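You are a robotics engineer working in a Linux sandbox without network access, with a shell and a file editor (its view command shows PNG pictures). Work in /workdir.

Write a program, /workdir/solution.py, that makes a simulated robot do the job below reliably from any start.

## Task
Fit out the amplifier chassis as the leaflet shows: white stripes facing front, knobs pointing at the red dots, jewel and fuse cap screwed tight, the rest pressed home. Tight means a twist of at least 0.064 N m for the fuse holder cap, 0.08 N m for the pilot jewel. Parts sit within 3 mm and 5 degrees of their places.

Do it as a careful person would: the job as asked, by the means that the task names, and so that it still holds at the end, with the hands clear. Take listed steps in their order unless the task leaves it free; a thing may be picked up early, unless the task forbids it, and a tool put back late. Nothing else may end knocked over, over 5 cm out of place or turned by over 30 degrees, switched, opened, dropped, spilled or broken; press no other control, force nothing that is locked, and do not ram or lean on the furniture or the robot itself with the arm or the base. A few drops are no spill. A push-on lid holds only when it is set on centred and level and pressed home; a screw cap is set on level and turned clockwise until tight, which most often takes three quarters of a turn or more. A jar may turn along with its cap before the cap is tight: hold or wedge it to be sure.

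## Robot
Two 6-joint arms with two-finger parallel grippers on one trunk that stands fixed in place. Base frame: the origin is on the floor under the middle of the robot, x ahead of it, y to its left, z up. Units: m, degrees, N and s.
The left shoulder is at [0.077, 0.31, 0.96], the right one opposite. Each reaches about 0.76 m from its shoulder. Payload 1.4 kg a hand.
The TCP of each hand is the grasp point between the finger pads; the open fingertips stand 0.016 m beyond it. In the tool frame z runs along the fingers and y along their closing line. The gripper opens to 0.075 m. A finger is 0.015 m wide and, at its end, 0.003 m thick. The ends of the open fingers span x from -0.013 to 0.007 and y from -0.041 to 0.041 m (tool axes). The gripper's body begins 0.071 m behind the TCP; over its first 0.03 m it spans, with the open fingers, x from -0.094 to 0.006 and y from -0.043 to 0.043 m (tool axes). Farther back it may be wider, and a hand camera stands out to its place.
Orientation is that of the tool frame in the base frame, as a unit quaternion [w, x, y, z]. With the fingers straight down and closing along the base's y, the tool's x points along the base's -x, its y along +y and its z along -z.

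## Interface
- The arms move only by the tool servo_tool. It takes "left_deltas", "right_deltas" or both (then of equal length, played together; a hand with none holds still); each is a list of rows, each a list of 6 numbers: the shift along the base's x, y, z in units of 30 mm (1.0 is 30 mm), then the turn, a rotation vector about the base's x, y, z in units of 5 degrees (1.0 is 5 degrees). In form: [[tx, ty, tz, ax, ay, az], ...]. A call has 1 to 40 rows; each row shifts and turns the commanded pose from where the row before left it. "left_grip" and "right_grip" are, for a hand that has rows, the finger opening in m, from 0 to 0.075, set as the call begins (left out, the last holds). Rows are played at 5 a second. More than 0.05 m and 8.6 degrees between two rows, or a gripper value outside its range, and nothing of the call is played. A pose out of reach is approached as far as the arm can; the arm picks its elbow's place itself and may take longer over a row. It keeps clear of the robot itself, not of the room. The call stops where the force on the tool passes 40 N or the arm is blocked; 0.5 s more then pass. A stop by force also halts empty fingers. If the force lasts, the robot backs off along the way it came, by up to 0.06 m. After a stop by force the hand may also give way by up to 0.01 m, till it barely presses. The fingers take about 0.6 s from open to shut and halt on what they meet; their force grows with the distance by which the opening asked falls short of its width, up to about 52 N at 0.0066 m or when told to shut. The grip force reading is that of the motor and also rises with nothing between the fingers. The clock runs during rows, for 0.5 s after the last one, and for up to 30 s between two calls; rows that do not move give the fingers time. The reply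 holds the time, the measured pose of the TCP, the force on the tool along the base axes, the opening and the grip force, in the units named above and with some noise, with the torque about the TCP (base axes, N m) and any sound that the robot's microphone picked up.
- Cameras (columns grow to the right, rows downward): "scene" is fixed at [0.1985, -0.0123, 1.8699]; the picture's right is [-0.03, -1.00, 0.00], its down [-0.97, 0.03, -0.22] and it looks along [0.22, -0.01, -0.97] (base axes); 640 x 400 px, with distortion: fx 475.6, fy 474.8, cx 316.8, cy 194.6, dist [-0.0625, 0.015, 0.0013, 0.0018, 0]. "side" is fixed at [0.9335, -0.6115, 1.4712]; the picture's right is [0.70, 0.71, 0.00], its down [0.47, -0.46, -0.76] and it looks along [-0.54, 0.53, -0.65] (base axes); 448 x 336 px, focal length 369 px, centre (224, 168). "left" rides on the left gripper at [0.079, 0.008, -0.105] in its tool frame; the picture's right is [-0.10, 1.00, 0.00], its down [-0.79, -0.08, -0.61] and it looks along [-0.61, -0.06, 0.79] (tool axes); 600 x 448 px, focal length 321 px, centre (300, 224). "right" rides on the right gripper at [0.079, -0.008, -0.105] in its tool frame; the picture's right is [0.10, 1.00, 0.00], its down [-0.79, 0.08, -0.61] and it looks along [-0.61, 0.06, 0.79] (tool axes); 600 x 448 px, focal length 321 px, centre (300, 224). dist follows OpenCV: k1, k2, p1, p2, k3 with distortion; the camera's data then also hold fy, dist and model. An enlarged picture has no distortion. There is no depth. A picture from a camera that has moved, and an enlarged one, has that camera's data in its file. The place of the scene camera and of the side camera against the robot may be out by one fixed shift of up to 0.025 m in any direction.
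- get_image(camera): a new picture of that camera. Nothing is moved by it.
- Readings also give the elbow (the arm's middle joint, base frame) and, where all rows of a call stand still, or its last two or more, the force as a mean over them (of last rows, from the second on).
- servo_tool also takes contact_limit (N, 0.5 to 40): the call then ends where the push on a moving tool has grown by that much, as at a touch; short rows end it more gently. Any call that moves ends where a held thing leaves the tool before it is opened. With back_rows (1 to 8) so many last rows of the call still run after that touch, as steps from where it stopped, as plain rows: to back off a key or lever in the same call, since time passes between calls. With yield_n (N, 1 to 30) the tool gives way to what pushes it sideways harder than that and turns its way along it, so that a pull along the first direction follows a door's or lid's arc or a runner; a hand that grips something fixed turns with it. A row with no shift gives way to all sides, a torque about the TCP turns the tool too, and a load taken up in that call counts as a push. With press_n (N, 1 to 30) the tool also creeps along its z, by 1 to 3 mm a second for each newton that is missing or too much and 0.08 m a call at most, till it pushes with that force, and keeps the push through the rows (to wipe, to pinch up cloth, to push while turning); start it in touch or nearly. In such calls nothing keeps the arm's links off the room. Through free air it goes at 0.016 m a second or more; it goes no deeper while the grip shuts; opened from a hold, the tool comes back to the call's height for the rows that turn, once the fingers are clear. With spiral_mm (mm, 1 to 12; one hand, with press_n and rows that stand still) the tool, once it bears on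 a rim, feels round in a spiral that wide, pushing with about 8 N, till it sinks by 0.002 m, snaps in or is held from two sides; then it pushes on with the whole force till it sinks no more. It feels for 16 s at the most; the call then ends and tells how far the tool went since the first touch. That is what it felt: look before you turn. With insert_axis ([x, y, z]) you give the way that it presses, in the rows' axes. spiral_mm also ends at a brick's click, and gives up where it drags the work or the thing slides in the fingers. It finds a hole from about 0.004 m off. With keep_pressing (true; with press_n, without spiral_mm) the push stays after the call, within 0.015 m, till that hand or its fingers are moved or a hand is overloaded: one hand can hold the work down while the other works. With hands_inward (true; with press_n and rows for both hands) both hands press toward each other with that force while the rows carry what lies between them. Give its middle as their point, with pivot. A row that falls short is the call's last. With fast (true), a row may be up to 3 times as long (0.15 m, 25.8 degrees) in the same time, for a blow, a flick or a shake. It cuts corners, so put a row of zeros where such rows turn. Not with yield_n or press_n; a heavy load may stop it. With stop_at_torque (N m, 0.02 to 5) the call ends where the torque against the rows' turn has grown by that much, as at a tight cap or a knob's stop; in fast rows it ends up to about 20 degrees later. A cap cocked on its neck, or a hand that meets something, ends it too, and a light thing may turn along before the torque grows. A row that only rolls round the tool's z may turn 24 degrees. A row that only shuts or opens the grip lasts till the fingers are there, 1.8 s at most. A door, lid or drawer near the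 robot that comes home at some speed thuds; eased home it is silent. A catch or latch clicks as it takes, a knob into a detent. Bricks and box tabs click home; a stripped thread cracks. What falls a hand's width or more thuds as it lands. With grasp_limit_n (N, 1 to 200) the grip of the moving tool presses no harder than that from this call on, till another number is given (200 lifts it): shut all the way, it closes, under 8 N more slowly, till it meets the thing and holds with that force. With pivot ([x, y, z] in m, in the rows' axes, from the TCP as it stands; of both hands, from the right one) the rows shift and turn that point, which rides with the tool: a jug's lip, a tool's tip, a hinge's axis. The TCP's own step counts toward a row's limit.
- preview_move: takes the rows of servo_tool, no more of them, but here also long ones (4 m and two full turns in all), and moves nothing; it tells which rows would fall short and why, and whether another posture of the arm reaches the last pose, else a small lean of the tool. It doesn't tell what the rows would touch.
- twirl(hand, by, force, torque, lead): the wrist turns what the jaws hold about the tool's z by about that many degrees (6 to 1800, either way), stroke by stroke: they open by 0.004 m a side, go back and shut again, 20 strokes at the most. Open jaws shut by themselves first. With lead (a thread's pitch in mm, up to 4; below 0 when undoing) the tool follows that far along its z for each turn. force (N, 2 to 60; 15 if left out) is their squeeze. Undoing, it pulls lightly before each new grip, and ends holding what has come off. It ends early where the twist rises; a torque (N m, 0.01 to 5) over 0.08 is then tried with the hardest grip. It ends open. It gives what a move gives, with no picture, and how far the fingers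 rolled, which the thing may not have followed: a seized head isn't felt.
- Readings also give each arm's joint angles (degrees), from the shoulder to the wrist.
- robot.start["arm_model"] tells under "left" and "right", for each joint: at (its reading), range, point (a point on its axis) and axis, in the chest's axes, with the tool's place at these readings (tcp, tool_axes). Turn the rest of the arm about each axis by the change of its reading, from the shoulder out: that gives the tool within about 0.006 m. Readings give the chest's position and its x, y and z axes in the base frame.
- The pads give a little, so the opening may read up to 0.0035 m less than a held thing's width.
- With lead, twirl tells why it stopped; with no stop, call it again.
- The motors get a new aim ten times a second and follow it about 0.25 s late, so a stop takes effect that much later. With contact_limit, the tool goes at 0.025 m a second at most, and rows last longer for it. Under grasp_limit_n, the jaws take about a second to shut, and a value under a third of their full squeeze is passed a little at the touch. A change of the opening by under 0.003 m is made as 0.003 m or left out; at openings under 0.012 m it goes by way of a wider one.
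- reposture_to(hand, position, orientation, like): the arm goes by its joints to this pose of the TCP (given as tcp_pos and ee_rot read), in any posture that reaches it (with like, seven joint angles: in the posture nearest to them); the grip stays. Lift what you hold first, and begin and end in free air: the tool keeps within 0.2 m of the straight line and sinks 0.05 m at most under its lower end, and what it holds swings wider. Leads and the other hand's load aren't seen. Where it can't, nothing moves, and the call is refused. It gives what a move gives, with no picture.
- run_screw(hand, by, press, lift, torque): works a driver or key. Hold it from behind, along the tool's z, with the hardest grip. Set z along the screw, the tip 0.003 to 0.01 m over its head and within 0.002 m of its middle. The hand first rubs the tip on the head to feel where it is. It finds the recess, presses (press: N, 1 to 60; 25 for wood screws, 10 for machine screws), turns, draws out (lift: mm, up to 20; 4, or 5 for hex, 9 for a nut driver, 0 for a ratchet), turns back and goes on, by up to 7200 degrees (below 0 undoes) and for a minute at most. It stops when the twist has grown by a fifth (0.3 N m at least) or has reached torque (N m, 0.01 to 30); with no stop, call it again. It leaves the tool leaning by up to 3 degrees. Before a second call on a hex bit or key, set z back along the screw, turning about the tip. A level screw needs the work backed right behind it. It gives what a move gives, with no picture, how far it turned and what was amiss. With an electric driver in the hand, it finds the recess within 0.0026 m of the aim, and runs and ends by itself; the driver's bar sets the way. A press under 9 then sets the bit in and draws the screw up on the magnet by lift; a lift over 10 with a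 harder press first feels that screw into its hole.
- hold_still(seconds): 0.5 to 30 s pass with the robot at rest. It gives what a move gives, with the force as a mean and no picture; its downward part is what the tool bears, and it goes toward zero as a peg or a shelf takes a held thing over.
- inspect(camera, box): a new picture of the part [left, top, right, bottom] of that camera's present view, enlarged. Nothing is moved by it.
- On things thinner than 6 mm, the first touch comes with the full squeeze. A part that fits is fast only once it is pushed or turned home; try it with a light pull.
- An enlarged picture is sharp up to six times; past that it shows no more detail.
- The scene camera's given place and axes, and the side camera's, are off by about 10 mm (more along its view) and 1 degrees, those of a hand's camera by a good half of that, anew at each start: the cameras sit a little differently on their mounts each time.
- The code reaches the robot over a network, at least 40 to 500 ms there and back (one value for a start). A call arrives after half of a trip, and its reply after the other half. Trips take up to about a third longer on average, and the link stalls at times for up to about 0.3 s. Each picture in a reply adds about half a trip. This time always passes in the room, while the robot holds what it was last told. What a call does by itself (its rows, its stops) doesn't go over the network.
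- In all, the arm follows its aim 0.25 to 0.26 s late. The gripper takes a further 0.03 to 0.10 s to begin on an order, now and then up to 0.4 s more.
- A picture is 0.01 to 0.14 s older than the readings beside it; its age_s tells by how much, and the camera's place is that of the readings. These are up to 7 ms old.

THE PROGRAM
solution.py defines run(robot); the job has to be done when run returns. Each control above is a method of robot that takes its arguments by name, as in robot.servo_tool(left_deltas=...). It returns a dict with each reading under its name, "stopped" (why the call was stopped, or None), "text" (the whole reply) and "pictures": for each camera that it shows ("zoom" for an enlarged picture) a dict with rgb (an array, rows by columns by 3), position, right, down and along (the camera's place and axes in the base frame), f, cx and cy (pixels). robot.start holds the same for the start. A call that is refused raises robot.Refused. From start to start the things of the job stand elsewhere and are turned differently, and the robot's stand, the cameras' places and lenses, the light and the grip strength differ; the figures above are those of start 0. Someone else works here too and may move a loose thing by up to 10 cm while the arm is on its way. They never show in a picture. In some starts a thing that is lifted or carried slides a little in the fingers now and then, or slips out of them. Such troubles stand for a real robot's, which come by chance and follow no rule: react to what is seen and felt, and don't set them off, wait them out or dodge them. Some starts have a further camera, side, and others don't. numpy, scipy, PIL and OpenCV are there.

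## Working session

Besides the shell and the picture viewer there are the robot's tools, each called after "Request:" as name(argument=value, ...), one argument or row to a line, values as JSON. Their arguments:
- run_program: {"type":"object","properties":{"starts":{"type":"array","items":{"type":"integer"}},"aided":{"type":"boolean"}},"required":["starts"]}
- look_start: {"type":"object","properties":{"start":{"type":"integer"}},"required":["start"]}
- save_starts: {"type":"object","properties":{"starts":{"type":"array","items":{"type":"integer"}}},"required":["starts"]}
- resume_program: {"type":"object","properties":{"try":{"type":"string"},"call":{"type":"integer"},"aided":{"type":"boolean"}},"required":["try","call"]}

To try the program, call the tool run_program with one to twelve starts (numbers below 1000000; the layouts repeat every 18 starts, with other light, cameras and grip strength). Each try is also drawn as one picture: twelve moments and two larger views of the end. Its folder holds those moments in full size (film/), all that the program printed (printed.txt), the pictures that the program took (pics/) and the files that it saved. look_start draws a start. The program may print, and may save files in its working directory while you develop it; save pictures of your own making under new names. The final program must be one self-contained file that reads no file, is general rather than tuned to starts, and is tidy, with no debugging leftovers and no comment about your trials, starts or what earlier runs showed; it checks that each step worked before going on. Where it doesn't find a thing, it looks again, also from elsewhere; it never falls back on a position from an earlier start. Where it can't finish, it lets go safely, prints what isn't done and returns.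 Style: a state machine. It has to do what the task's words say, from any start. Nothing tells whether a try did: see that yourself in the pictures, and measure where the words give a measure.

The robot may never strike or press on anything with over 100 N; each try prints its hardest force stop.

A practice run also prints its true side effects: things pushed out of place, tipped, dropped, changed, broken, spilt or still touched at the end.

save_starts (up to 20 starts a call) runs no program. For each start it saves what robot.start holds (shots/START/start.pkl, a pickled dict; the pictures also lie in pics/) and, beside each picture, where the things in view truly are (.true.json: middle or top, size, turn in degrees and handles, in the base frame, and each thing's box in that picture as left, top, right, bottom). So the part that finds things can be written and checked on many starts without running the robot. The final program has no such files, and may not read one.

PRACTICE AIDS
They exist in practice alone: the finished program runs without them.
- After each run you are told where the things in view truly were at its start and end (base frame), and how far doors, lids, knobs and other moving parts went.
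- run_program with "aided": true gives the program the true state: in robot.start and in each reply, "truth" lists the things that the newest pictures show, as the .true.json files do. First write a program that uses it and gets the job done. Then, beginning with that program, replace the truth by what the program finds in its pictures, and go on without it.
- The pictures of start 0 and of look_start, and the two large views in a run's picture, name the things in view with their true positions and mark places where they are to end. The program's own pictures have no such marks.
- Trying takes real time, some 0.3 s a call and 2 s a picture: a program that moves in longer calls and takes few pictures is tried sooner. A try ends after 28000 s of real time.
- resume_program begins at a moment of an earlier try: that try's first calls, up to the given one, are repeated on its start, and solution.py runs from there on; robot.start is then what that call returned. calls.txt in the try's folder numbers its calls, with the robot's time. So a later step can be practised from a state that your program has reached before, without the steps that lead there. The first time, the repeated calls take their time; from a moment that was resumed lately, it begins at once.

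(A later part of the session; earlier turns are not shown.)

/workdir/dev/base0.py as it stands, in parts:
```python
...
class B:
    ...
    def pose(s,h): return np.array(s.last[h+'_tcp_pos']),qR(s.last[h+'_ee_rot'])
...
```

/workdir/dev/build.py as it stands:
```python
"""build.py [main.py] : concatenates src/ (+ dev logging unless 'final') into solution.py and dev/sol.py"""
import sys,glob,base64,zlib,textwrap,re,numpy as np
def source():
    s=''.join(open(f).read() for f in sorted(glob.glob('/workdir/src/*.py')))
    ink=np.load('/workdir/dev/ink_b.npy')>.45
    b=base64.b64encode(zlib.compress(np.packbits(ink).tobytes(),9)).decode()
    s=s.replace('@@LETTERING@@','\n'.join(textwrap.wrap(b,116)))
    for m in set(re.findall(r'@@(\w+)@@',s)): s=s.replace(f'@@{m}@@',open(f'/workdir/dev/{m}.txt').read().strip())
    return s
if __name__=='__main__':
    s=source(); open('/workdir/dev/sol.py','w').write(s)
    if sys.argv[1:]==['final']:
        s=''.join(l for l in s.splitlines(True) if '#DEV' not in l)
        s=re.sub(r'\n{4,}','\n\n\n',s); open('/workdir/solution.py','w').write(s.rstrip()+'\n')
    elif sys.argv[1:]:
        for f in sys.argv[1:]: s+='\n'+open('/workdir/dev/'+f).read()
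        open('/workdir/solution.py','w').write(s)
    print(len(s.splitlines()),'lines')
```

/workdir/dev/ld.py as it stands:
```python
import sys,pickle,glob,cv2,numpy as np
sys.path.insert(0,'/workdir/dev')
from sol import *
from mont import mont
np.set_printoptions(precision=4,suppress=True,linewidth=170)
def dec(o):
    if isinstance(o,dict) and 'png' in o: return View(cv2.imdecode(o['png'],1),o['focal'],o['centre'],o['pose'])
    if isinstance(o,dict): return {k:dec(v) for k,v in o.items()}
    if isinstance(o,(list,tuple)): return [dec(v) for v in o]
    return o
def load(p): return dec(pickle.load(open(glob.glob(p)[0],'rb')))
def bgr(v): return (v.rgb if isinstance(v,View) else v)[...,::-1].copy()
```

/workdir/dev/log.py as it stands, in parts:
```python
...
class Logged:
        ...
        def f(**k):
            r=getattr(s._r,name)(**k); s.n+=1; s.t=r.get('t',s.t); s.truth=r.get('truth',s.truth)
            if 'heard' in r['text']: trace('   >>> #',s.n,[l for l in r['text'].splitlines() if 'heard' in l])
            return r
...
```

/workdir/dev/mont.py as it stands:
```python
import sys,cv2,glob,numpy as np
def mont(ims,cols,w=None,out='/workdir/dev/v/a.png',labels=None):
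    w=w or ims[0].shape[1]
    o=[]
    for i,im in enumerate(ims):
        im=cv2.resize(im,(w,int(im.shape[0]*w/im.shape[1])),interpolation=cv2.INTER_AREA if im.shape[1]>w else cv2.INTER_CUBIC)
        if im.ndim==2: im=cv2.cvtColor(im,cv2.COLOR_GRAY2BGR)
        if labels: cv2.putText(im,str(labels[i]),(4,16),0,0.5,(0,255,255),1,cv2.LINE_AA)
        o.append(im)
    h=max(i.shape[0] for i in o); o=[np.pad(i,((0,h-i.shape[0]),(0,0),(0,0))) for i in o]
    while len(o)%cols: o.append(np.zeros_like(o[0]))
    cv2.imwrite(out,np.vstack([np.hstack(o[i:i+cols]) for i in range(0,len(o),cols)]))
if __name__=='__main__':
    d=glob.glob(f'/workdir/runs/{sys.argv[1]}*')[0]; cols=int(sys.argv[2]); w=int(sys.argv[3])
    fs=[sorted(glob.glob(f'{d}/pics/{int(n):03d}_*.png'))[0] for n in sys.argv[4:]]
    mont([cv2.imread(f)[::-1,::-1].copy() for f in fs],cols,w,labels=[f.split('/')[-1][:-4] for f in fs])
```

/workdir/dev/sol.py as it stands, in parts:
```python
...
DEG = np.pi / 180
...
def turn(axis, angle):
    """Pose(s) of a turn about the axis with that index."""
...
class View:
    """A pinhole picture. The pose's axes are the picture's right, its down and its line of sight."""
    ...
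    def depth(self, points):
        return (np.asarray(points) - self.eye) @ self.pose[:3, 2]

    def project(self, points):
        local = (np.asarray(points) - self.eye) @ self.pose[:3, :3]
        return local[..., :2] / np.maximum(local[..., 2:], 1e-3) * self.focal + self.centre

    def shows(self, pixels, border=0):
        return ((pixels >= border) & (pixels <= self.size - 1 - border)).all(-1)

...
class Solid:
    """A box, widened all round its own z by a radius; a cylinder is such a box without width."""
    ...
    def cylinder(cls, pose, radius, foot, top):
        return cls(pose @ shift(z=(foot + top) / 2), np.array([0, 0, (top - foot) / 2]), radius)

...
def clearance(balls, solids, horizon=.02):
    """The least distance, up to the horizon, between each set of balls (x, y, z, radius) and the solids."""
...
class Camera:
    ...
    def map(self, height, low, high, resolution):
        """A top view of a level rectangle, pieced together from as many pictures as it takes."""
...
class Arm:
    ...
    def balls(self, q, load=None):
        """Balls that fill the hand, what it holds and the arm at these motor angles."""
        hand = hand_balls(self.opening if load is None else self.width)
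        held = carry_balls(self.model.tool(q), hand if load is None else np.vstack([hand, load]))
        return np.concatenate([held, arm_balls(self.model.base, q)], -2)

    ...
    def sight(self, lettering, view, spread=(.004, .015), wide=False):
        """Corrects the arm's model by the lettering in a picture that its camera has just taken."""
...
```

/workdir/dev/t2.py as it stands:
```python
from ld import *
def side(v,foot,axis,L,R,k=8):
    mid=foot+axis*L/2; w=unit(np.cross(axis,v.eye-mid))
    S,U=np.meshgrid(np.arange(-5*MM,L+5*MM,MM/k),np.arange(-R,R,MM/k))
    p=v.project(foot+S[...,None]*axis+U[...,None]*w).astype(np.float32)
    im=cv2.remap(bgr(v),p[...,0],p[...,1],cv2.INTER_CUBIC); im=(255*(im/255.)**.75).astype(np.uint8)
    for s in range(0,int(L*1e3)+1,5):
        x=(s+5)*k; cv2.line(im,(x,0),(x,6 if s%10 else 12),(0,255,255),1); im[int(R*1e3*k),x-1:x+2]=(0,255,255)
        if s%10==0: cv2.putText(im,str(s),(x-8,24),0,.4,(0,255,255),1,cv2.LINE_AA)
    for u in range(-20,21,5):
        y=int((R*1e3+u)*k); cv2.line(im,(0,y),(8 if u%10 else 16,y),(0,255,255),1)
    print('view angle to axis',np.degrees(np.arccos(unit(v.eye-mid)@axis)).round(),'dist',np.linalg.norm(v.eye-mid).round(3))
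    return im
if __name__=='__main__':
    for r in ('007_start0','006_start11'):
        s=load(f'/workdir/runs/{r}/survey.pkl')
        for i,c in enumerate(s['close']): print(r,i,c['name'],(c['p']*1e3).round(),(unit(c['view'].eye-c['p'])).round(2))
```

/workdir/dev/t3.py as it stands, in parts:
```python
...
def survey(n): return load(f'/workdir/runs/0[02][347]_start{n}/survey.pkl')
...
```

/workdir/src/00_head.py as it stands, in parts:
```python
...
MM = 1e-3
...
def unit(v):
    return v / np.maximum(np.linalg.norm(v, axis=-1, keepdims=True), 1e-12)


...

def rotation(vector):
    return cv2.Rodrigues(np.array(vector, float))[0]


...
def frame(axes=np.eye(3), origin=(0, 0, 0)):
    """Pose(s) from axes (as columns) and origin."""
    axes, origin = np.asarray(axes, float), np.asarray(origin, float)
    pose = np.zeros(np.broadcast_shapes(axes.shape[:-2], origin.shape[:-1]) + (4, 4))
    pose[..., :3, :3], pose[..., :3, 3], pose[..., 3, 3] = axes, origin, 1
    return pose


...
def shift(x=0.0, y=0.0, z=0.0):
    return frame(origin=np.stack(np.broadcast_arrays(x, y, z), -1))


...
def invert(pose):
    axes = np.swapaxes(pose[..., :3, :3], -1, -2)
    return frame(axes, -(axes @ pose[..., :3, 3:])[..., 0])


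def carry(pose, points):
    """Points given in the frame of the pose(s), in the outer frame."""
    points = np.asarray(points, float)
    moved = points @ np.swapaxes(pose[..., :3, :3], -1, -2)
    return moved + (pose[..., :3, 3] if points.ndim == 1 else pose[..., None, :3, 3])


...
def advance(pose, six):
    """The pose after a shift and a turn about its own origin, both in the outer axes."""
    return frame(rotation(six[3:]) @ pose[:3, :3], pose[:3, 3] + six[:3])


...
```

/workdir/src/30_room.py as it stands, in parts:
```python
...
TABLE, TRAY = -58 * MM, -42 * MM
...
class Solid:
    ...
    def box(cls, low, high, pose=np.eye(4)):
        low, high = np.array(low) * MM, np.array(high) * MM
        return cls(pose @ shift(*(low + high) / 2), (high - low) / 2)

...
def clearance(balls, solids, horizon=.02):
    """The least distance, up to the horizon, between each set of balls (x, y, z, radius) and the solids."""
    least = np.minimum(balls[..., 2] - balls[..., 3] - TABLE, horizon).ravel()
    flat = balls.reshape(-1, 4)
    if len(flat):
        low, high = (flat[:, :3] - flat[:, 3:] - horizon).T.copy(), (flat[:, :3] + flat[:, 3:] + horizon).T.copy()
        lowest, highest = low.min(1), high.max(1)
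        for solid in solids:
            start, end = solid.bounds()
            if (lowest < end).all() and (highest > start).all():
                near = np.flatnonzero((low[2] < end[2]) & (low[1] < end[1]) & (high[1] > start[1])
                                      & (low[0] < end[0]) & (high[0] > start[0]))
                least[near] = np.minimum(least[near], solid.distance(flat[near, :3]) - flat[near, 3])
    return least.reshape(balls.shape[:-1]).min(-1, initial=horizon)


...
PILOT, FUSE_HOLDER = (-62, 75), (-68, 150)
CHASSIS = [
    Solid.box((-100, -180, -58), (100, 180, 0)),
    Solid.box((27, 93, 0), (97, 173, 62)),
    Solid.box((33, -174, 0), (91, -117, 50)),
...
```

View /workdir/dev/v/a.png

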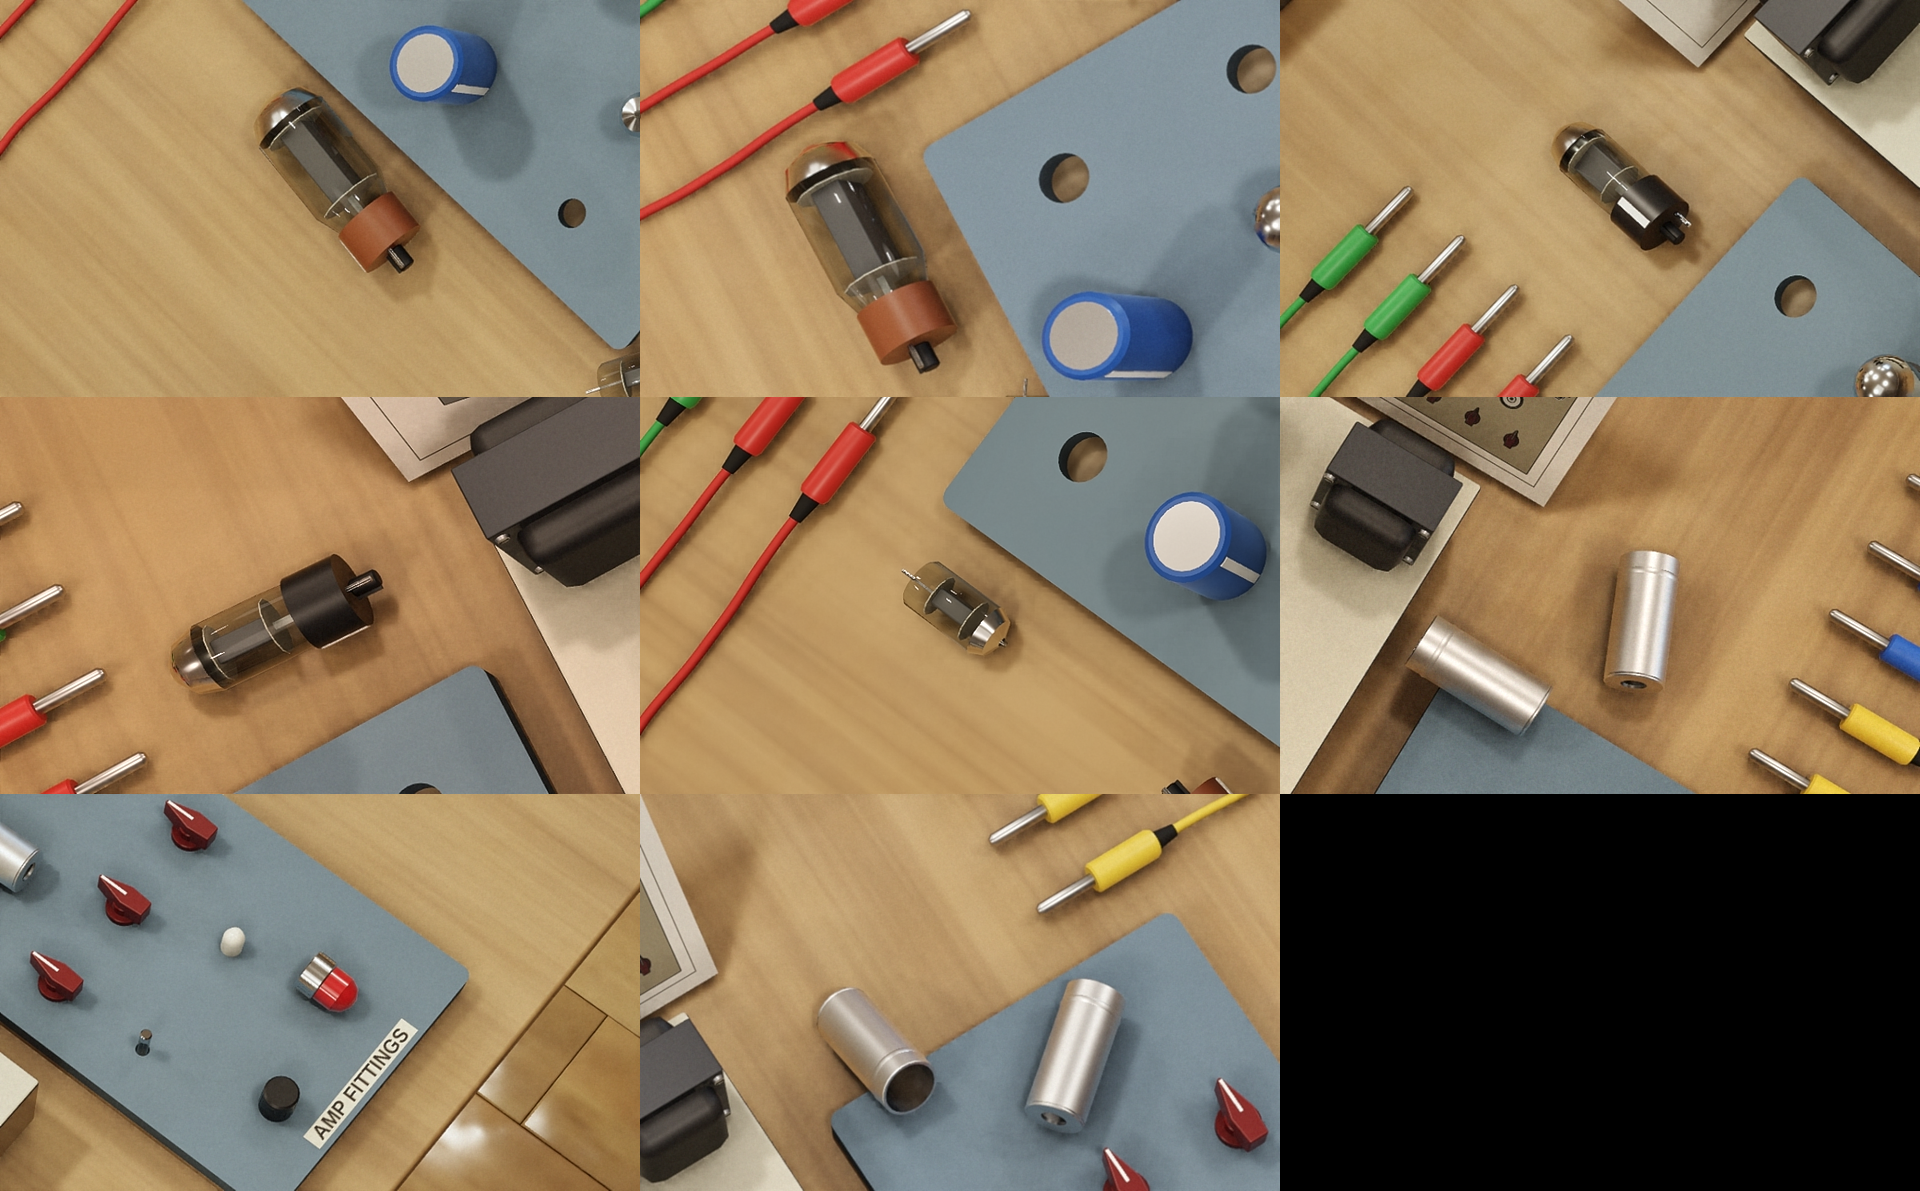

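```bash
cd /workdir && python3 - <<'E'
import re
p='src/00_head.py'; s=open(p).read()
s=s.replace('''def rotation(vector):
    return cv2.Rodrigues(np.array(vector, float))[0]
''','''def length(v):
    return np.linalg.norm(v, axis=-1)


def rotation(vector):
    vector = np.asarray(vector, float)
    angle = length(vector)[..., None, None]
    skew = np.cross(np.eye(3), unit(vector)[..., None, :])
    return np.eye(3) + np.sin(angle) * skew + (1 - np.cos(angle)) * skew @ skew
''')
s=s.replace('''    return frame(rotation(six[3:]) @ pose[:3, :3], pose[:3, 3] + six[:3])
''','''    return frame(rotation(six[..., 3:]) @ pose[..., :3, :3], pose[..., :3, 3] + six[..., :3])
''')
open(p,'w').write(s)
E
cat > src/40_parts.py <<'E'
# ---------------------------------------------------------------------------------------------
# The parts: what they look like. A part's frame has its origin in the middle of its foot and z
# along its axis; its stripe faces -x, and a knob points along x.
# ---------------------------------------------------------------------------------------------

# Colours against that of the top plate, as logarithms: brightness, red over green and green over
# blue, each with its spread; last, the share of the pixels that show the surroundings instead.
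MATERIALS = {
    "table": ((-.3, .2, .3), (.2, .05, .08), 0),
    "tray": ((-.4, -.2, -.2), (.2, .05, .05), 0),
    "plate": ((0, 0, 0), (.2, .05, .05), 0),
    "black": ((-1.5, 0, 0), (.3, .1, .1), .05),
    "brown": ((-1, .6, .3), (.3, .1, .1), .05),
    "blue": ((-1, -.6, -.6), (.3, .2, .2), .05),
    "red": ((-1, 1.2, 0), (.3, .2, .2), .05),
    "wine": ((-1.3, .9, 0), (.3, .2, .2), .05),
    "white": ((0, 0, 0), (.2, .05, .05), .05),
    "silver": ((0, 0, 0), (.3, .05, .08), .2),
    "chrome": ((-.7, 0, 0), (.6, .1, .15), .3),
    "anode": ((-1, 0, 0), (.3, .1, .1), .1),
    "glass": ((-.7, .1, .1), (.3, .15, .2), .5),
}
NAMES = list(MATERIALS)
CIRCLE = np.exp(2j * np.pi * np.arange(32) / 32)


def polygon(corners, step=3.0):
    """Points along the sides of a polygon, as complex numbers, counter-clockwise."""
    corners = [complex(*corner) for corner in corners]
    return np.concatenate([np.linspace(a, b, int(np.ceil(abs(b - a) / step)), endpoint=False)
                           for a, b in zip(corners, corners[1:] + corners[:1])])


def loft(*rows, section=CIRCLE, step=3.0):
    """Faces and edges of a body; each row (height, radius, material) in millimetres ends one band.

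    A face is its middle, its normal times its area, and its material. An edge is its middle, its
    span, the normals on its two sides, whether it always shows, and its material.
    """
    rings, materials, seams = [(rows[0][0], 0)], [], []
    for z, radius, material in [*rows, (rows[-1][0], 0, rows[-1][2])]:
        count = int(np.ceil(np.hypot(z - rings[-1][0], radius - rings[-1][1]) / step))
        rings += list(np.linspace(rings[-1], (z, radius), count + 1)[1:])
        materials += [NAMES.index(material.rstrip("|"))] * count
        seams += [material] * count
    heights, radii = np.array(rings).T[..., None]
    here = MM * np.stack(np.broadcast_arrays(radii * section.real, radii * section.imag, heights), -1)
    beside = np.roll(here, -1, 1)
    areas = np.cross(beside[1:] - here[:-1], here[1:] - beside[:-1]) / 2
    normals = unit(areas)
    materials = np.broadcast_to(np.array(materials)[:, None, None], areas.shape[:2] + (1,))
    faces = np.concatenate([(here[1:] + here[:-1] + beside[1:] + beside[:-1]) / 4, areas, materials], -1)
    edges = []
    seams = (np.array(seams[1:]) != np.array(seams[:-1]))[:, None, None]
    for start, end, one, other, seam, material in [
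            (here[:-1], here[1:], normals, np.roll(normals, 1, 1), False, materials),
            (here[1:-1], beside[1:-1], normals[1:], normals[:-1], seams, materials[1:])]:
        sharp = seam | ((one * other).sum(-1, keepdims=True) < .8)
        edges.append(np.concatenate([(start + end) / 2, end - start, one, other, sharp, material], -1).reshape(-1, 14))
    edges = np.vstack(edges)
    return faces.reshape(-1, 7), edges[edges[:, 13] != NAMES.index("anode")]


def disc(z, radius):
    """A thin mica disc in a tube: only its rim shows."""
    return np.zeros((0, 7)), loft((z, radius, "white"), (z + .1, 0, "white"), step=99)[1]


class Kind:
    """A kind of part: its bodies as they look, and its bulk as cylinders (foot, top, radius) in millimetres."""

    def __init__(self, name, bodies, bulk, opaque, mark):
        self.name, self.mark = name, mark
        self.faces, self.edges = (np.vstack(arrays) for arrays in zip(*bodies))
        self.length, self.radius = MM * bulk[-1][1], MM * max(radius for *_, radius in bulk)
        self.bulk, self.opaque = ([Solid.cylinder(np.eye(4), MM * radius, MM * foot, MM * top) for foot, top, radius in rows]
                                  for rows in (bulk, opaque))


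RECTIFIER = Kind("rectifier tube", [
    loft((0, 4, "black"), (10, 4, "black"), (10, 16.5, "brown"), (32, 16.5, "brown"), (32, 14, "brown"), (38, 14, "glass"),
         (48, 18.5, "glass"), (92, 18.5, "glass"), (100, 15, "chrome"), (106, 9, "chrome"), (109, 3, "chrome")),
    loft((46, 9, "anode"), (86, 9, "anode")), disc(45, 15), disc(87, 15),
], [(0, 10, 4), (10, 48, 16.5), (48, 100, 18.5), (100, 109, 12)], [(10, 32, 16.5), (46, 86, 8), (92, 100, 15)], ("brown", 21))
POWER = Kind("power tube", [
    loft((0, 4, "black"), (10, 4, "black"), (10, 16, "black"), (32, 16, "black"), (32, 14.5, "black"),
         (74, 14.5, "glass"), (81, 12, "chrome"), (87, 7, "chrome"), (89, 2, "chrome")),
    loft((44, 7, "anode"), (69, 7, "anode")), disc(43, 12), disc(70, 12),
], [(0, 10, 4), (10, 32, 16), (32, 81, 14.5), (81, 89, 10)], [(10, 32, 16), (44, 69, 6), (74, 81, 12)], ("black", 21))
PREAMP = Kind("preamp tube", [
    loft((7, 10.4, "glass"), (43, 10.4, "glass"), (50, 8, "chrome"), (54, 2, "chrome")),
    loft((19, 5.5, "anode"), (37, 5.5, "anode")), disc(18, 8.5), disc(38, 8.5),
], [(0, 7, 5), (7, 50, 10.5), (50, 57, 5)], [(19, 37, 5), (43, 50, 8)], ("anode", 28))
SHIELD = Kind("tube shield", [
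    loft((0, 12, "anode"), (0, 13.5, "silver"), (8, 13.5, "silver"), (11, 13.5, "silver|"), (61, 13.5, "silver"),
         (62, 13, "silver|"), (62, 5, "silver"), (62, 0, "chrome")),
], [(0, 62, 13.5)], [(0, 62, 13.5)], ("silver", 31))
CAPACITOR = Kind("can capacitor", [
    loft((0, 4, "black"), (10, 4, "black"), (10, 17.5, "blue"), (78, 17.5, "blue"), (80, 15.5, "blue"), (80, 13.5, "blue"),
         (80, 0, "white")),
], [(0, 10, 4), (10, 80, 17.5)], [(10, 79, 17.3)], ("blue", 45))
BULB = Kind("pilot bulb", [
    loft((0, 4.5, "chrome"), (9, 4.5, "chrome"), (9, 6, "white"), (20, 6, "white"), (24, 4.4, "white"), (26, 1.5, "white")),
], [(0, 9, 4.5), (9, 26, 6)], [(9, 22, 5.5)], ("white", 18))
FUSE = Kind("mains fuse", [
    loft((0, 3.1, "chrome"), (6, 3.1, "chrome"), (26, 3.1, "glass"), (32, 3.1, "chrome")),
], [(0, 32, 3.1)], [(26, 32, 3)], ("chrome", 29))
CAP = Kind("fuse holder cap", [
    loft((0, 9.5, "black"), (18.5, 9.5, "black"), (20, 8, "black")),
], [(0, 20, 9.5)], [(0, 19, 9.3)], ("black", 10))
JEWEL = Kind("pilot jewel", [
    loft((0, 12, "chrome"), (11, 12, "chrome"), (11, 10.3, "chrome"), (22, 10.3, "red"), (27, 8.7, "red"), (30.5, 5.3, "red"),
         (32, 1.5, "red")),
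], [(0, 11, 12), (11, 32, 10.3)], [(0, 11, 12), (11, 25, 9.5)], ("red", 20))
KNOB = Kind("pointer knob", [
    loft((0, 10.5, "wine"), (4, 10.5, "wine")),
    loft((7, 1, "wine"), (18, 1, "wine"), section=polygon([(20, -1), (20, 1), (2, 5.5), (-13, 4), (-13, -4), (2, -5.5)])),
    loft((18.3, 1, "white"), (18.4, 1, "white"), section=polygon([(19, -.7), (19, .7), (3, .7), (3, -.7)])),
], [(0, 4, 10.5), (4, 18, 6)], [(0, 4, 10.5), (4, 18, 4)], ("wine", 11))
KINDS = {kind.name: kind for kind in (CAPACITOR, RECTIFIER, POWER, SHIELD, JEWEL, KNOB, PREAMP, CAP, BULB, FUSE)}


E
cat > src/45_sight.py <<'E'
# ---------------------------------------------------------------------------------------------
# Finding parts in pictures
# ---------------------------------------------------------------------------------------------

def hidden(points, eye, solids, balls=()):
    """Which of the points the solids or the balls hide from the eye."""
    rays = unit(eye - points)
    probes = points[:, None] + rays[:, None] * 1.5 * MM * 1.18 ** np.arange(30)[:, None]
    blocked = clearance(np.concatenate([probes, 0 * probes[..., :1]], -1), solids, 0) < -.4 * MM
    if len(balls):
        toward = balls[:, :3] - points[:, None]
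        ahead = np.clip((toward * rays[:, None]).sum(-1), 0, length(eye - points)[:, None] - .04)
        blocked |= (length(toward - ahead[..., None] * rays[:, None]) < balls[:, 3] + 1.5 * MM).any(1)
    return blocked


class Picture:
    """A view, prepared for matching: its edges, and the odds of each material against the bare ground."""

    def __init__(self, view, white, balls=()):
        self.view, self.balls, self.maps = view, balls, {}
        self.shown = cv2.erode(view.rgb.any(-1).astype(np.uint8), np.ones((5, 5), np.uint8)).astype(np.float32)
        logs = np.log(cv2.GaussianBlur(view.rgb.astype(np.float32), (0, 0), .8) / np.float32(white) + .05)
        self.colours = logs @ np.float32([[1 / 3, 1, 0], [1 / 3, -1, 1], [1 / 3, 0, -1]])
        slopes = cv2.Sobel(self.colours, -1, 1, 0, scale=1 / 8) + 1j * cv2.Sobel(self.colours, -1, 0, 1, scale=1 / 8)
        doubled = (slopes ** 2).sum(-1)
        doubled *= self.shown / (np.abs(doubled) + np.float32(.03 ** 2))
        self.edges = np.dstack([doubled.real, doubled.imag])
        self.ground = sum(self.density(name) for name in ("table", "tray", "plate")) / 3 + .03

    def density(self, name):
        mean, spread, _ = map(np.float32, MATERIALS[name])
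        return (1 + (((self.colours - mean) / spread) ** 2).sum(-1) / 6) ** -4.5 / np.float32(14 * spread.prod())

    def edge_map(self, blur):
        if blur not in self.maps:
            sharp = cv2.GaussianBlur(self.edges, (0, 0), blur)
            self.maps[blur] = (sharp - cv2.GaussianBlur(sharp, (0, 0), 2.5 * blur)) * (1 + .6 * blur)
        return self.maps[blur]

    def odds(self, name):
        if name not in self.maps:
            share = MATERIALS[name][2]
            self.maps[name] = np.clip(np.log(share + (1 - share) * self.density(name) / self.ground), -2, 2) * self.shown / 2
        return self.maps[name]

    def read(self, image, points):
        pixels = self.view.project(points).astype(np.float32)
        return cv2.remap(image, pixels, None, cv2.INTER_LINEAR)


class Look:
    """What a picture should show of a part near some pose: stretches of edge and patches of material."""

    def __init__(self, picture, kind, pose, solids=None, patches=150):
        self.picture, view = picture, picture.view
        eye = carry(invert(pose), view.eye)
        self.scale = view.focal / max(view.depth(carry(pose, (0, 0, kind.length / 2))), .03)

        areas = np.maximum((kind.faces[:, 3:6] * unit(eye - kind.faces[:, :3])).sum(1), 0)
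        chosen = np.searchsorted(np.cumsum(areas), (np.arange(patches) + .5) * areas.sum() / patches)
        faces = kind.faces[chosen]
        rays = unit(eye - kind.edges[:, :3])
        one, other = (kind.edges[:, 6:9] * rays).sum(1) > 0, (kind.edges[:, 9:12] * rays).sum(1) > 0
        edges = kind.edges[(one != other) | (one & (kind.edges[:, 12] > 0))]

        points = np.vstack([faces[:, :3], edges[:, :3]])
        outer = ~hidden(points, eye, kind.opaque)
        placed = carry(pose, points)
        pixels = view.project(placed)
        seen = outer & view.shows(pixels, 2) & (picture.read(picture.shown, placed[None])[0] > .9)
        if solids is not None:
            seen[seen] = ~hidden(placed[seen], view.eye, solids, picture.balls)
        self.share = seen[:patches].sum() / max(outer[:patches].sum(), 1)
        self.faces, self.patch = faces[seen[:patches]], areas.sum() / patches
        edges = edges[seen[patches:]]
        spans = (view.project(carry(pose, edges[:, :3] + edges[:, 3:6])) - pixels[patches:][seen[patches:]]) @ (1, 1j)
        weights = -spans ** 2 / np.maximum(np.abs(spans), 1e-6) / self.scale
        self.points, self.weights = edges[:, :3], np.c_[weights.real, weights.imag]
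        self.span, self.area = np.abs(weights).sum(), len(self.faces) * self.patch

    def edge_support(self, poses, blur):
        """The length of the part's edges that the picture bears out, at each of these poses."""
        if not len(self.points):
            return np.zeros(len(poses))
        image = self.picture.edge_map(2 ** int(np.clip(np.log2(blur * self.scale) + .5, 0, 3)))
        return np.einsum("nmk,mk->n", self.picture.read(image, carry(poses, self.points)), self.weights)

    def colour_support(self, poses):
        """The area of the part that has the right colours, less that which has wrong ones."""
        support = np.zeros(len(poses))
        for material in np.unique(self.faces[:, 6]):
            points = carry(poses, self.faces[self.faces[:, 6] == material, :3])
            support += self.picture.read(self.picture.odds(NAMES[int(material)]), points).sum(1)
        return support * self.patch


@dataclass
class Match:
    """A fitted pose, with how well edges and colours agree (up to about 1) and how much was in sight."""
    pose: np.ndarray
    score: float
    edges: float
    colours: float
    share: float


def fit(kind, guess, spread, pictures, solids=(), rest=None, colour=100.0, rounds=4):
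    """The pose near the guess that suits the pictures best.

    Each row of `spread` is a shift and a turn about the part's middle by which the guess may be off.
    `rest`, if given, lowers poses onto what lies under them.
    """
    random = np.random.default_rng(0)
    spread, middle = np.asarray(spread, float), shift(z=kind.length / 2)
    mean, root = np.zeros(len(spread)), np.eye(len(spread))

    def poses(draws):
        moved = advance(guess @ middle, draws @ spread) @ invert(middle)
        return rest(kind, moved) if rest else moved

    for _ in range(rounds):
        looks = [Look(picture, kind, poses(mean[None])[0], solids) for picture in pictures]
        for _ in range(4):
            draws = mean + np.vstack([0 * mean, random.normal(size=(199, len(mean))) @ root])
            tried = poses(draws)
            blur = .4 * np.sqrt(carry(tried, [(0, 0, 0), (0, 0, kind.length)])[..., :2].var(0).sum() / 4)
            scores = sum(look.edge_support(tried, blur) + colour * look.colour_support(tried) for look in looks)
            best = draws[np.argsort(2 * MM * (draws ** 2).sum(1) - scores)[:25]]
            mean = best[:12].mean(0)
            root = np.linalg.cholesky(.7 * (best - mean).T @ (best - mean) / len(best) + .3 * root.T @ root).T
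    return judge(kind, poses(mean[None])[0], pictures, solids, colour)


def judge(kind, pose, pictures, solids=(), colour=100.0, blur=.3 * MM):
    looks = [Look(picture, kind, pose, solids) for picture in pictures]
    edges = sum(look.edge_support(pose[None], blur)[0] for look in looks)
    colours = sum(look.colour_support(pose[None])[0] for look in looks)
    return Match(pose, edges + colour * colours, edges / max(sum(look.span for look in looks), 1e-6),
                 colours / max(sum(look.area for look in looks), 1e-9), max(look.share for look in looks))


E
python3 dev/build.py && cd dev && python3 -c "
import json,glob
for n in (0,1,2):
    t=json.load(open(glob.glob(f'/workdir/shots/{n}/pics/*scene*.true.json')[0])); t=t if isinstance(t,list) else t.get('things',t)
    print([x for x in t if 'chassis' in x['name'] or 'tray' in x['name']], len(t))
from ld import *
for n in range(19,36):
    s=load(f'/workdir/runs/02*_start{n}/survey.pkl'); f=[t for t in s['truth'] if t['name']=='can capacitor'][0]; print(n,s['base'][:3,3].round(3),f['centre'],len(s['truth']))
"
```

```text
1087 lines
[] 16
[] 16
[] 16
19 [-0.566  0.021 -0.787] [0.503, 0.35, 0.786] 16
20 [-0.545  0.068 -0.821] [0.503, 0.3, 0.786] 16
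21 [-0.561 -0.141 -0.792] [0.503, 0.5, 0.786] 16
22 [-0.56  -0.072 -0.814] [0.503, 0.4, 0.786] 16
23 [-0.563 -0.029 -0.799] [0.503, 0.4, 0.786] 16
24 [-0.614 -0.146 -0.808] [0.491, 0.447, 0.786] 16
25 [-0.63  -0.055 -0.793] [0.483, 0.395, 0.786] 16
26 [-0.564 -0.074 -0.794] [0.503, 0.4, 0.786] 16
27 [-0.586 -0.025 -0.779] [0.503, 0.35, 0.786] 16
28 [-0.613 -0.014 -0.78 ] [0.503, 0.4, 0.786] 16
29 [-0.571  0.025 -0.774] [0.503, 0.3, 0.786] 16
30 [-0.582  0.062 -0.799] [0.488, 0.297, 0.786] 16
31 [-0.582 -0.067 -0.811] [0.503, 0.401, 0.786] 16
32 [-0.597 -0.057 -0.799] [0.484, 0.387, 0.786] 16
33 [-0.537 -0.007 -0.81 ] [0.503, 0.4, 0.786] 16
34 [-0.581 -0.102 -0.816] [0.499, 0.398, 0.786] 16
35 [-0.559  0.005 -0.808] [0.503, 0.3, 0.786] 16
```

```bash
cd /workdir/dev && cat > data.py <<'E'
from ld import *
import time
STARTS=[0]+list(range(19,36))
def survey(n):
    s=load(f'/workdir/runs/007_start0/survey.pkl' if n==0 else f'/workdir/runs/02*_start{n}/survey.pkl')
    s['yc']=yc=round(([t for t in s['truth'] if t['name']=='can capacitor'][0]['centre'][1]-.35)/.05)*.05
    for t in s['truth']: t['p']=np.array(t['centre'])-(.585,yc,.798)
    s['white']=white(s['table']); return s
PL=np.array([(x,y,0) for x in np.linspace(-.09,.02,12) for y in np.linspace(-.16,.16,30)])
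def white(v):
    p=v.project(PL); p=p[v.shows(p)].astype(int); return np.median(v.rgb[p[:,1],p[:,0]],0)
def axes(yaw,tilt): return turn(2,yaw)@turn(1,tilt)
def draw(im,view,kind,pose,col=(0,255,0),solids=None,k=1):
    class P: pass
    p=Picture.__new__(Picture); p.view=view; p.balls=(); p.shown=np.ones(view.rgb.shape[:2],np.float32)
    l=Look(p,kind,pose,solids)
    for u in (view.project(carry(pose,l.points))+.5)*k-.5: cv2.circle(im,tuple((u*8).astype(int)),6,col,-1,cv2.LINE_AA,3)
    return im
def crop(view,p,r,size=300):
    u=view.project(p); h=r*view.focal/view.depth(p); k=size/(2*h)
    M=np.array([[k,0,size/2-k*u[0]],[0,k,size/2-k*u[1]]])
    return View(cv2.warpAffine(view.rgb,M,(size,size),flags=cv2.INTER_CUBIC),view.focal*k,k*(view.centre-u)+size/2,view.pose)
def tile(view,kind,pose,size=240,**k):
    v=crop(view,carry(pose,(0,0,kind.length/2)),kind.length/2+.012,size); return draw(bgr(v),v,kind,pose,**k)
E
cat > f0.py <<'E'
from data import *
out=[];t0=time.time()
for n in STARTS:
    s=survey(n); print(n,s['white'],round(time.time()-t0),flush=True)
    for t in s['truth']:
        if t['name'] not in KINDS: continue
        k=KINDS[t['name']]
        vs=[c['view'] for c in s['close'] if c['view'].shows(c['view'].project(t['p']),45)] if n else []
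        v=min(vs,key=lambda v:length(v.project(t['p'])-v.size/2)) if vs else s['table']
        h=k.length/2+.015; v=crop(v,t['p'],h,int(2*h*v.focal/v.depth(t['p'])))
        P=Picture(v,s['white']); tilt=t['tilt']*DEG
        cs=[shift(*t['p'])@axes(y,tilt)@shift(z=-k.length/2) for y in (np.arange(0,360,6)*DEG if tilt>.2 or k is KNOB else [0])]
        sc=[judge(k,c,[P],colour=100,blur=1*MM).score for c in cs]; g=cs[int(np.argmax(sc))]
        sp=np.diag([.002,.002,0,0,0,.06 if len(cs)>1 else 0])
        m=fit(k,g,sp[sp.any(1)],[P],colour=30)
        out.append(dict(n=n,name=k.name,pose=m.pose,view=v,white=s['white'],e=m.edges,c=m.colours,p=t['p'],tilt=t['tilt']))
pickle.dump(out,open('fits0.pkl','wb'))
for name,k in KINDS.items():
    o=[x for x in out if x['name']==name]; d=np.array([carry(x['pose'],(0,0,k.length/2))-x['p'] for x in o])*1e3
    print(name,len(o),'edges',np.percentile([x['e'] for x in o],[0,50,100]).round(2),'col',np.percentile([x['c'] for x in o],[0,50,100]).round(2),np.median(d,0).round(1),d.std(0).round(1))
mont([tile(x['view'],KINDS[name],x['pose']) for name in KINDS for x in [x for x in out if x['name']==name][1:13:3]],8,240)
E
python3 f0.py
```

```text
0 [185. 176. 153.] 0
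19 [212. 198. 168.] 3
20 [186. 177. 159.] 6
21 [210. 203. 179.] 8
22 [225. 200. 171.] 11
23 [183. 229. 246.] 14
24 [220. 211. 190.] 16
25 [207. 198. 172.] 19
26 [199. 191. 173.] 21
27 [206. 193. 162.] 23
28 [214. 207. 181.] 26
29 [224. 207. 183.] 29
30 [196. 185. 158.] 32
31 [197. 205. 191.] 34
32 [208. 195. 168.] 37
33 [217.  209.  188.5] 39
34 [228. 215. 195.] 41
35 [193. 191. 171.] 44
can capacitor 18 edges [0.24 0.26 0.3 ] col [0.64 0.7  0.79] [0.2 0.1 0. ] [0.2 0.3 0. ]
rectifier tube 18 edges [0.1  0.25 0.3 ] col [0.24 0.6  0.76] [0.8 0.6 0. ] [1.3 0.6 0. ]
power tube 36 edges [0.14 0.21 0.29] col [0.31 0.45 0.72] [0.3 0.2 0. ] [0.6 0.9 0. ]
tube shield 54 edges [0.1  0.24 0.37] col [-0.1   0.28  0.56] [0.3 0.  0. ] [0.5 0.5 0. ]
pilot jewel 18 edges [0.15 0.2  0.45] col [0.36 0.51 0.67] [-0.   0.2  0. ] [0.6 0.4 0. ]
pointer knob 40 edges [0.17 0.21 0.27] col [0.18 0.74 0.79] [-2.4  0.1  0. ] [1.2 0.7 0. ]
preamp tube 54 edges [0.16 0.26 0.38] col [0.18 0.48 0.72] [0.1 0.3 0. ] [0.6 0.8 0. ]
fuse holder cap 18 edges [0.27 0.32 0.38] col [0.85 0.99 1.  ] [-0.   0.2  0. ] [0.4 0.2 0. ]
pilot bulb 16 edges [0.31 0.35 0.42] col [0.38 0.47 0.53] [0. 0. 0.] [0.3 0.3 0. ]
mains fuse 16 edges [0.24 0.29 0.41] col [-0.07  0.23  0.54] [0.1 0.1 0. ] [0.4 0.4 0. ]
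```

View /workdir/dev/v/a.png

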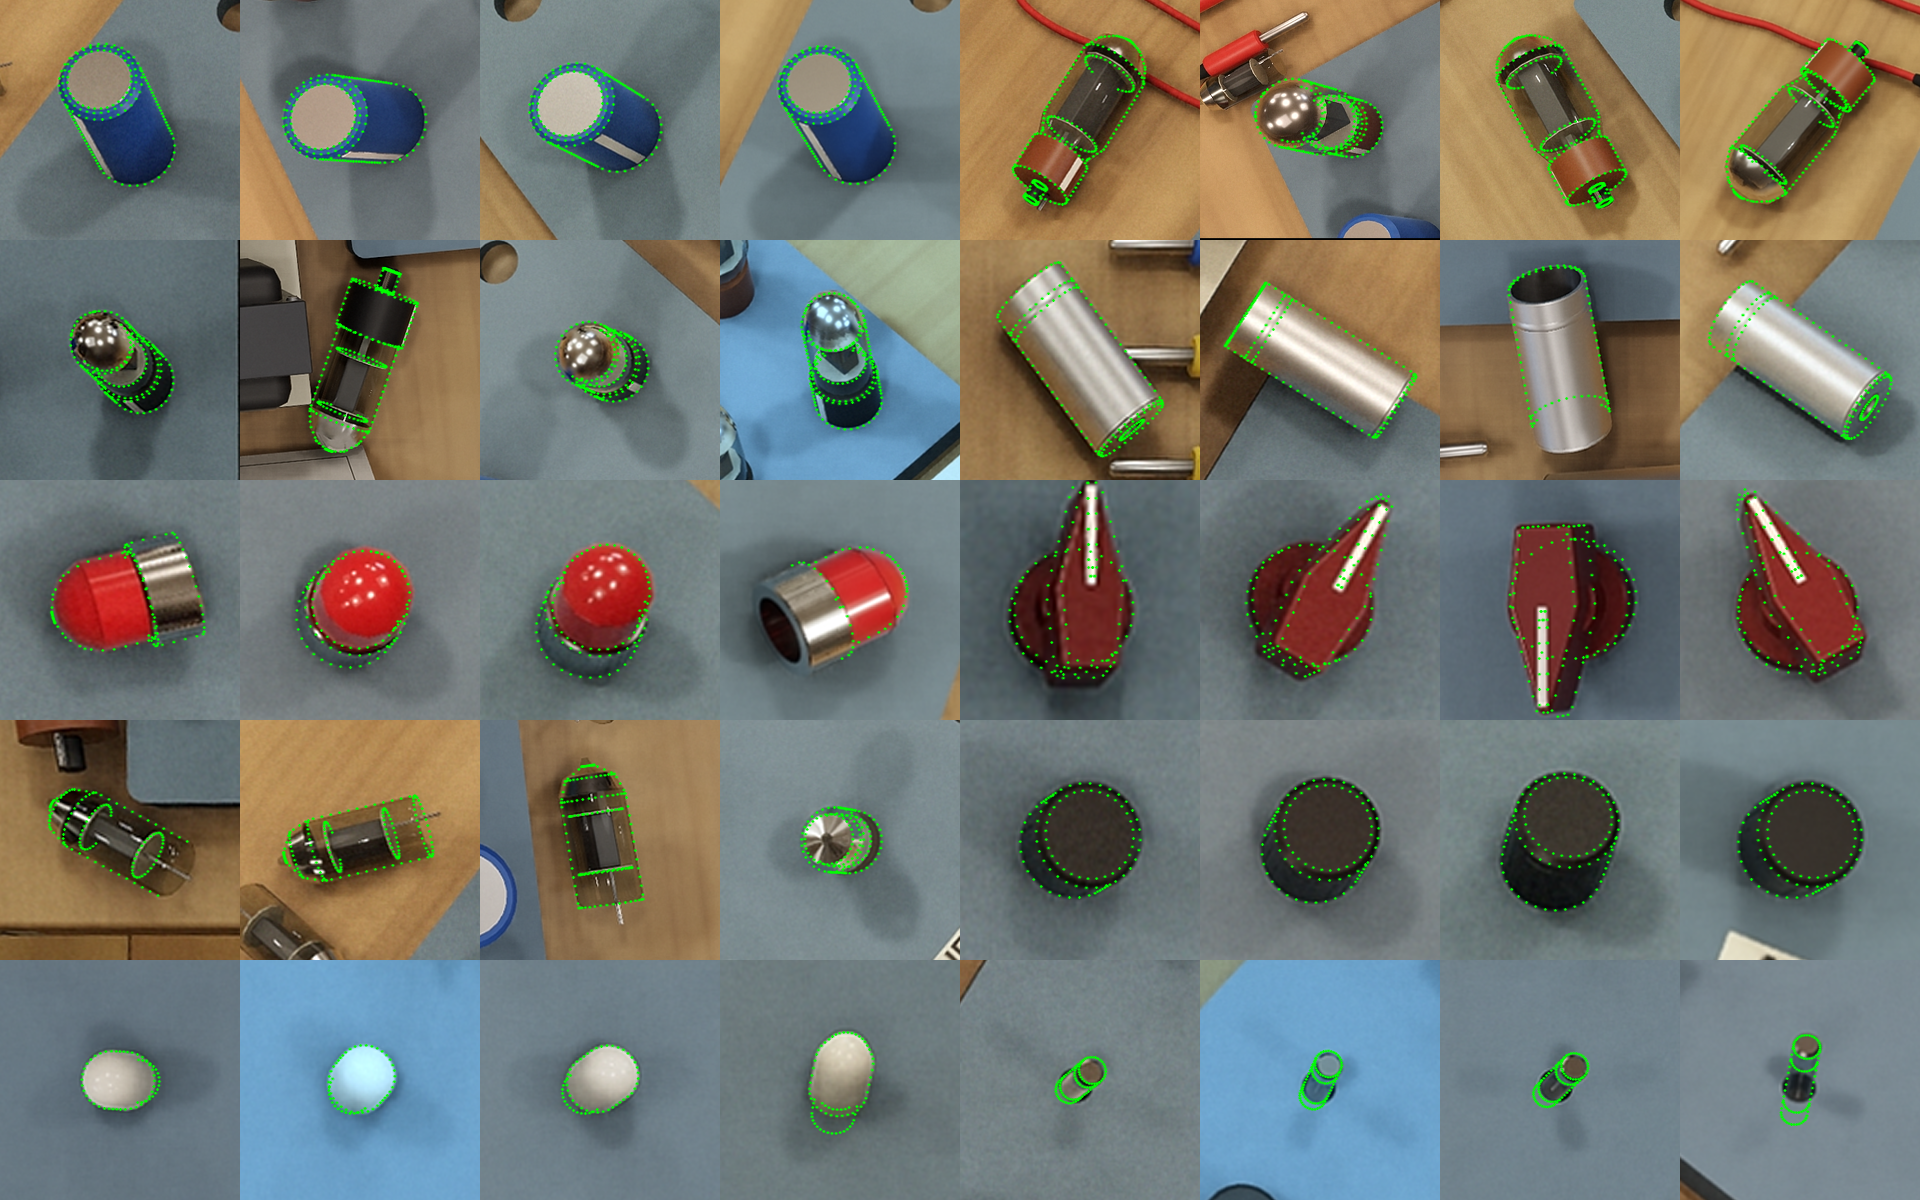

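```bash
cd /workdir && python3 - <<'E'
p='src/30_room.py'; s=open(p).read()
s=s.replace("least = np.minimum(balls[..., 2] - balls[..., 3] - TABLE, horizon).ravel()\n    flat = balls.reshape(-1, 4)","flat = balls.reshape(-1, 4)\n    least = np.full(len(flat), float(horizon))")
s=s.replace("CHASSIS = [\n","CHASSIS = [\n    Solid.box((-330, -900, -200), (400, 900, -58)),\n")
open(p,'w').write(s)
E
python3 dev/build.py && cd dev && python3 f0.py | tail -10 && cat > f1.py <<'E'
from data import *
from t2 import side
o=pickle.load(open('fits0.pkl','rb')); ims=[]
for name,cnt in (('rectifier tube',2),('power tube',2),('preamp tube',2),('tube shield',1),('pilot jewel',1)):
    k=KINDS[name]; xs=[x for x in o if x['name']==name and x['tilt']>60 and x['n']]
    xs.sort(key=lambda x:abs(unit(x['view'].eye-x['p'])@x['pose'][:3,2]))
    for x in xs[:cnt]:
        ims.append(side(x['view'],x['pose'][:3,3],x['pose'][:3,2],k.length,.021,k=8)); print(name,x['n'],((carry(x['pose'],(0,0,k.length/2))-x['p'])@x['pose'][:3,2]*1e3).round(1))
W=max(i.shape[1] for i in ims); mont([np.pad(i,((0,0),(0,W-i.shape[1]),(0,0))) for i in ims],2,W)
E
python3 f1.py
```

```text
1088 lines
can capacitor 18 edges [0.24 0.26 0.3 ] col [0.64 0.7  0.79] [0.2 0.1 0. ] [0.2 0.3 0. ]
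rectifier tube 18 edges [0.1  0.25 0.3 ] col [0.24 0.6  0.76] [0.8 0.6 0. ] [1.3 0.6 0. ]
power tube 36 edges [0.14 0.22 0.29] col [0.31 0.45 0.65] [0.3 0.3 0. ] [0.6 0.9 0. ]
tube shield 54 edges [0.17 0.27 0.37] col [-0.1   0.3   0.56] [ 0.3 -0.1  0. ] [0.4 0.5 0. ]
pilot jewel 18 edges [0.15 0.2  0.45] col [0.34 0.5  0.65] [-0.1  0.2  0. ] [0.6 0.4 0. ]
pointer knob 40 edges [0.17 0.21 0.27] col [0.18 0.74 0.79] [-2.4  0.1  0. ] [1.2 0.7 0. ]
preamp tube 54 edges [0.16 0.25 0.38] col [0.18 0.48 0.7 ] [0.1 0.3 0. ] [0.6 0.7 0. ]
fuse holder cap 18 edges [0.27 0.32 0.38] col [0.85 0.99 1.  ] [-0.   0.2  0. ] [0.4 0.2 0. ]
pilot bulb 16 edges [0.31 0.35 0.42] col [0.38 0.47 0.53] [0. 0. 0.] [0.3 0.3 0. ]
mains fuse 16 edges [0.24 0.29 0.41] col [-0.07  0.23  0.54] [0.1 0.1 0. ] [0.4 0.4 0. ]
view angle to axis 84.0 dist 1.242
rectifier tube 33 1.1
view angle to axis 81.0 dist 1.029
rectifier tube 32 1.7
view angle to axis 89.0 dist 1.182
power tube 29 1.1
view angle to axis 92.0 dist 1.101
power tube 32 2.4
view angle to axis 90.0 dist 1.107
preamp tube 35 1.0
view angle to axis 90.0 dist 1.034
preamp tube 31 -1.3
view angle to axis 90.0 dist 1.351
tube shield 25 0.4
view angle to axis 88.0 dist 1.229
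pilot jewel 21 0.3
```

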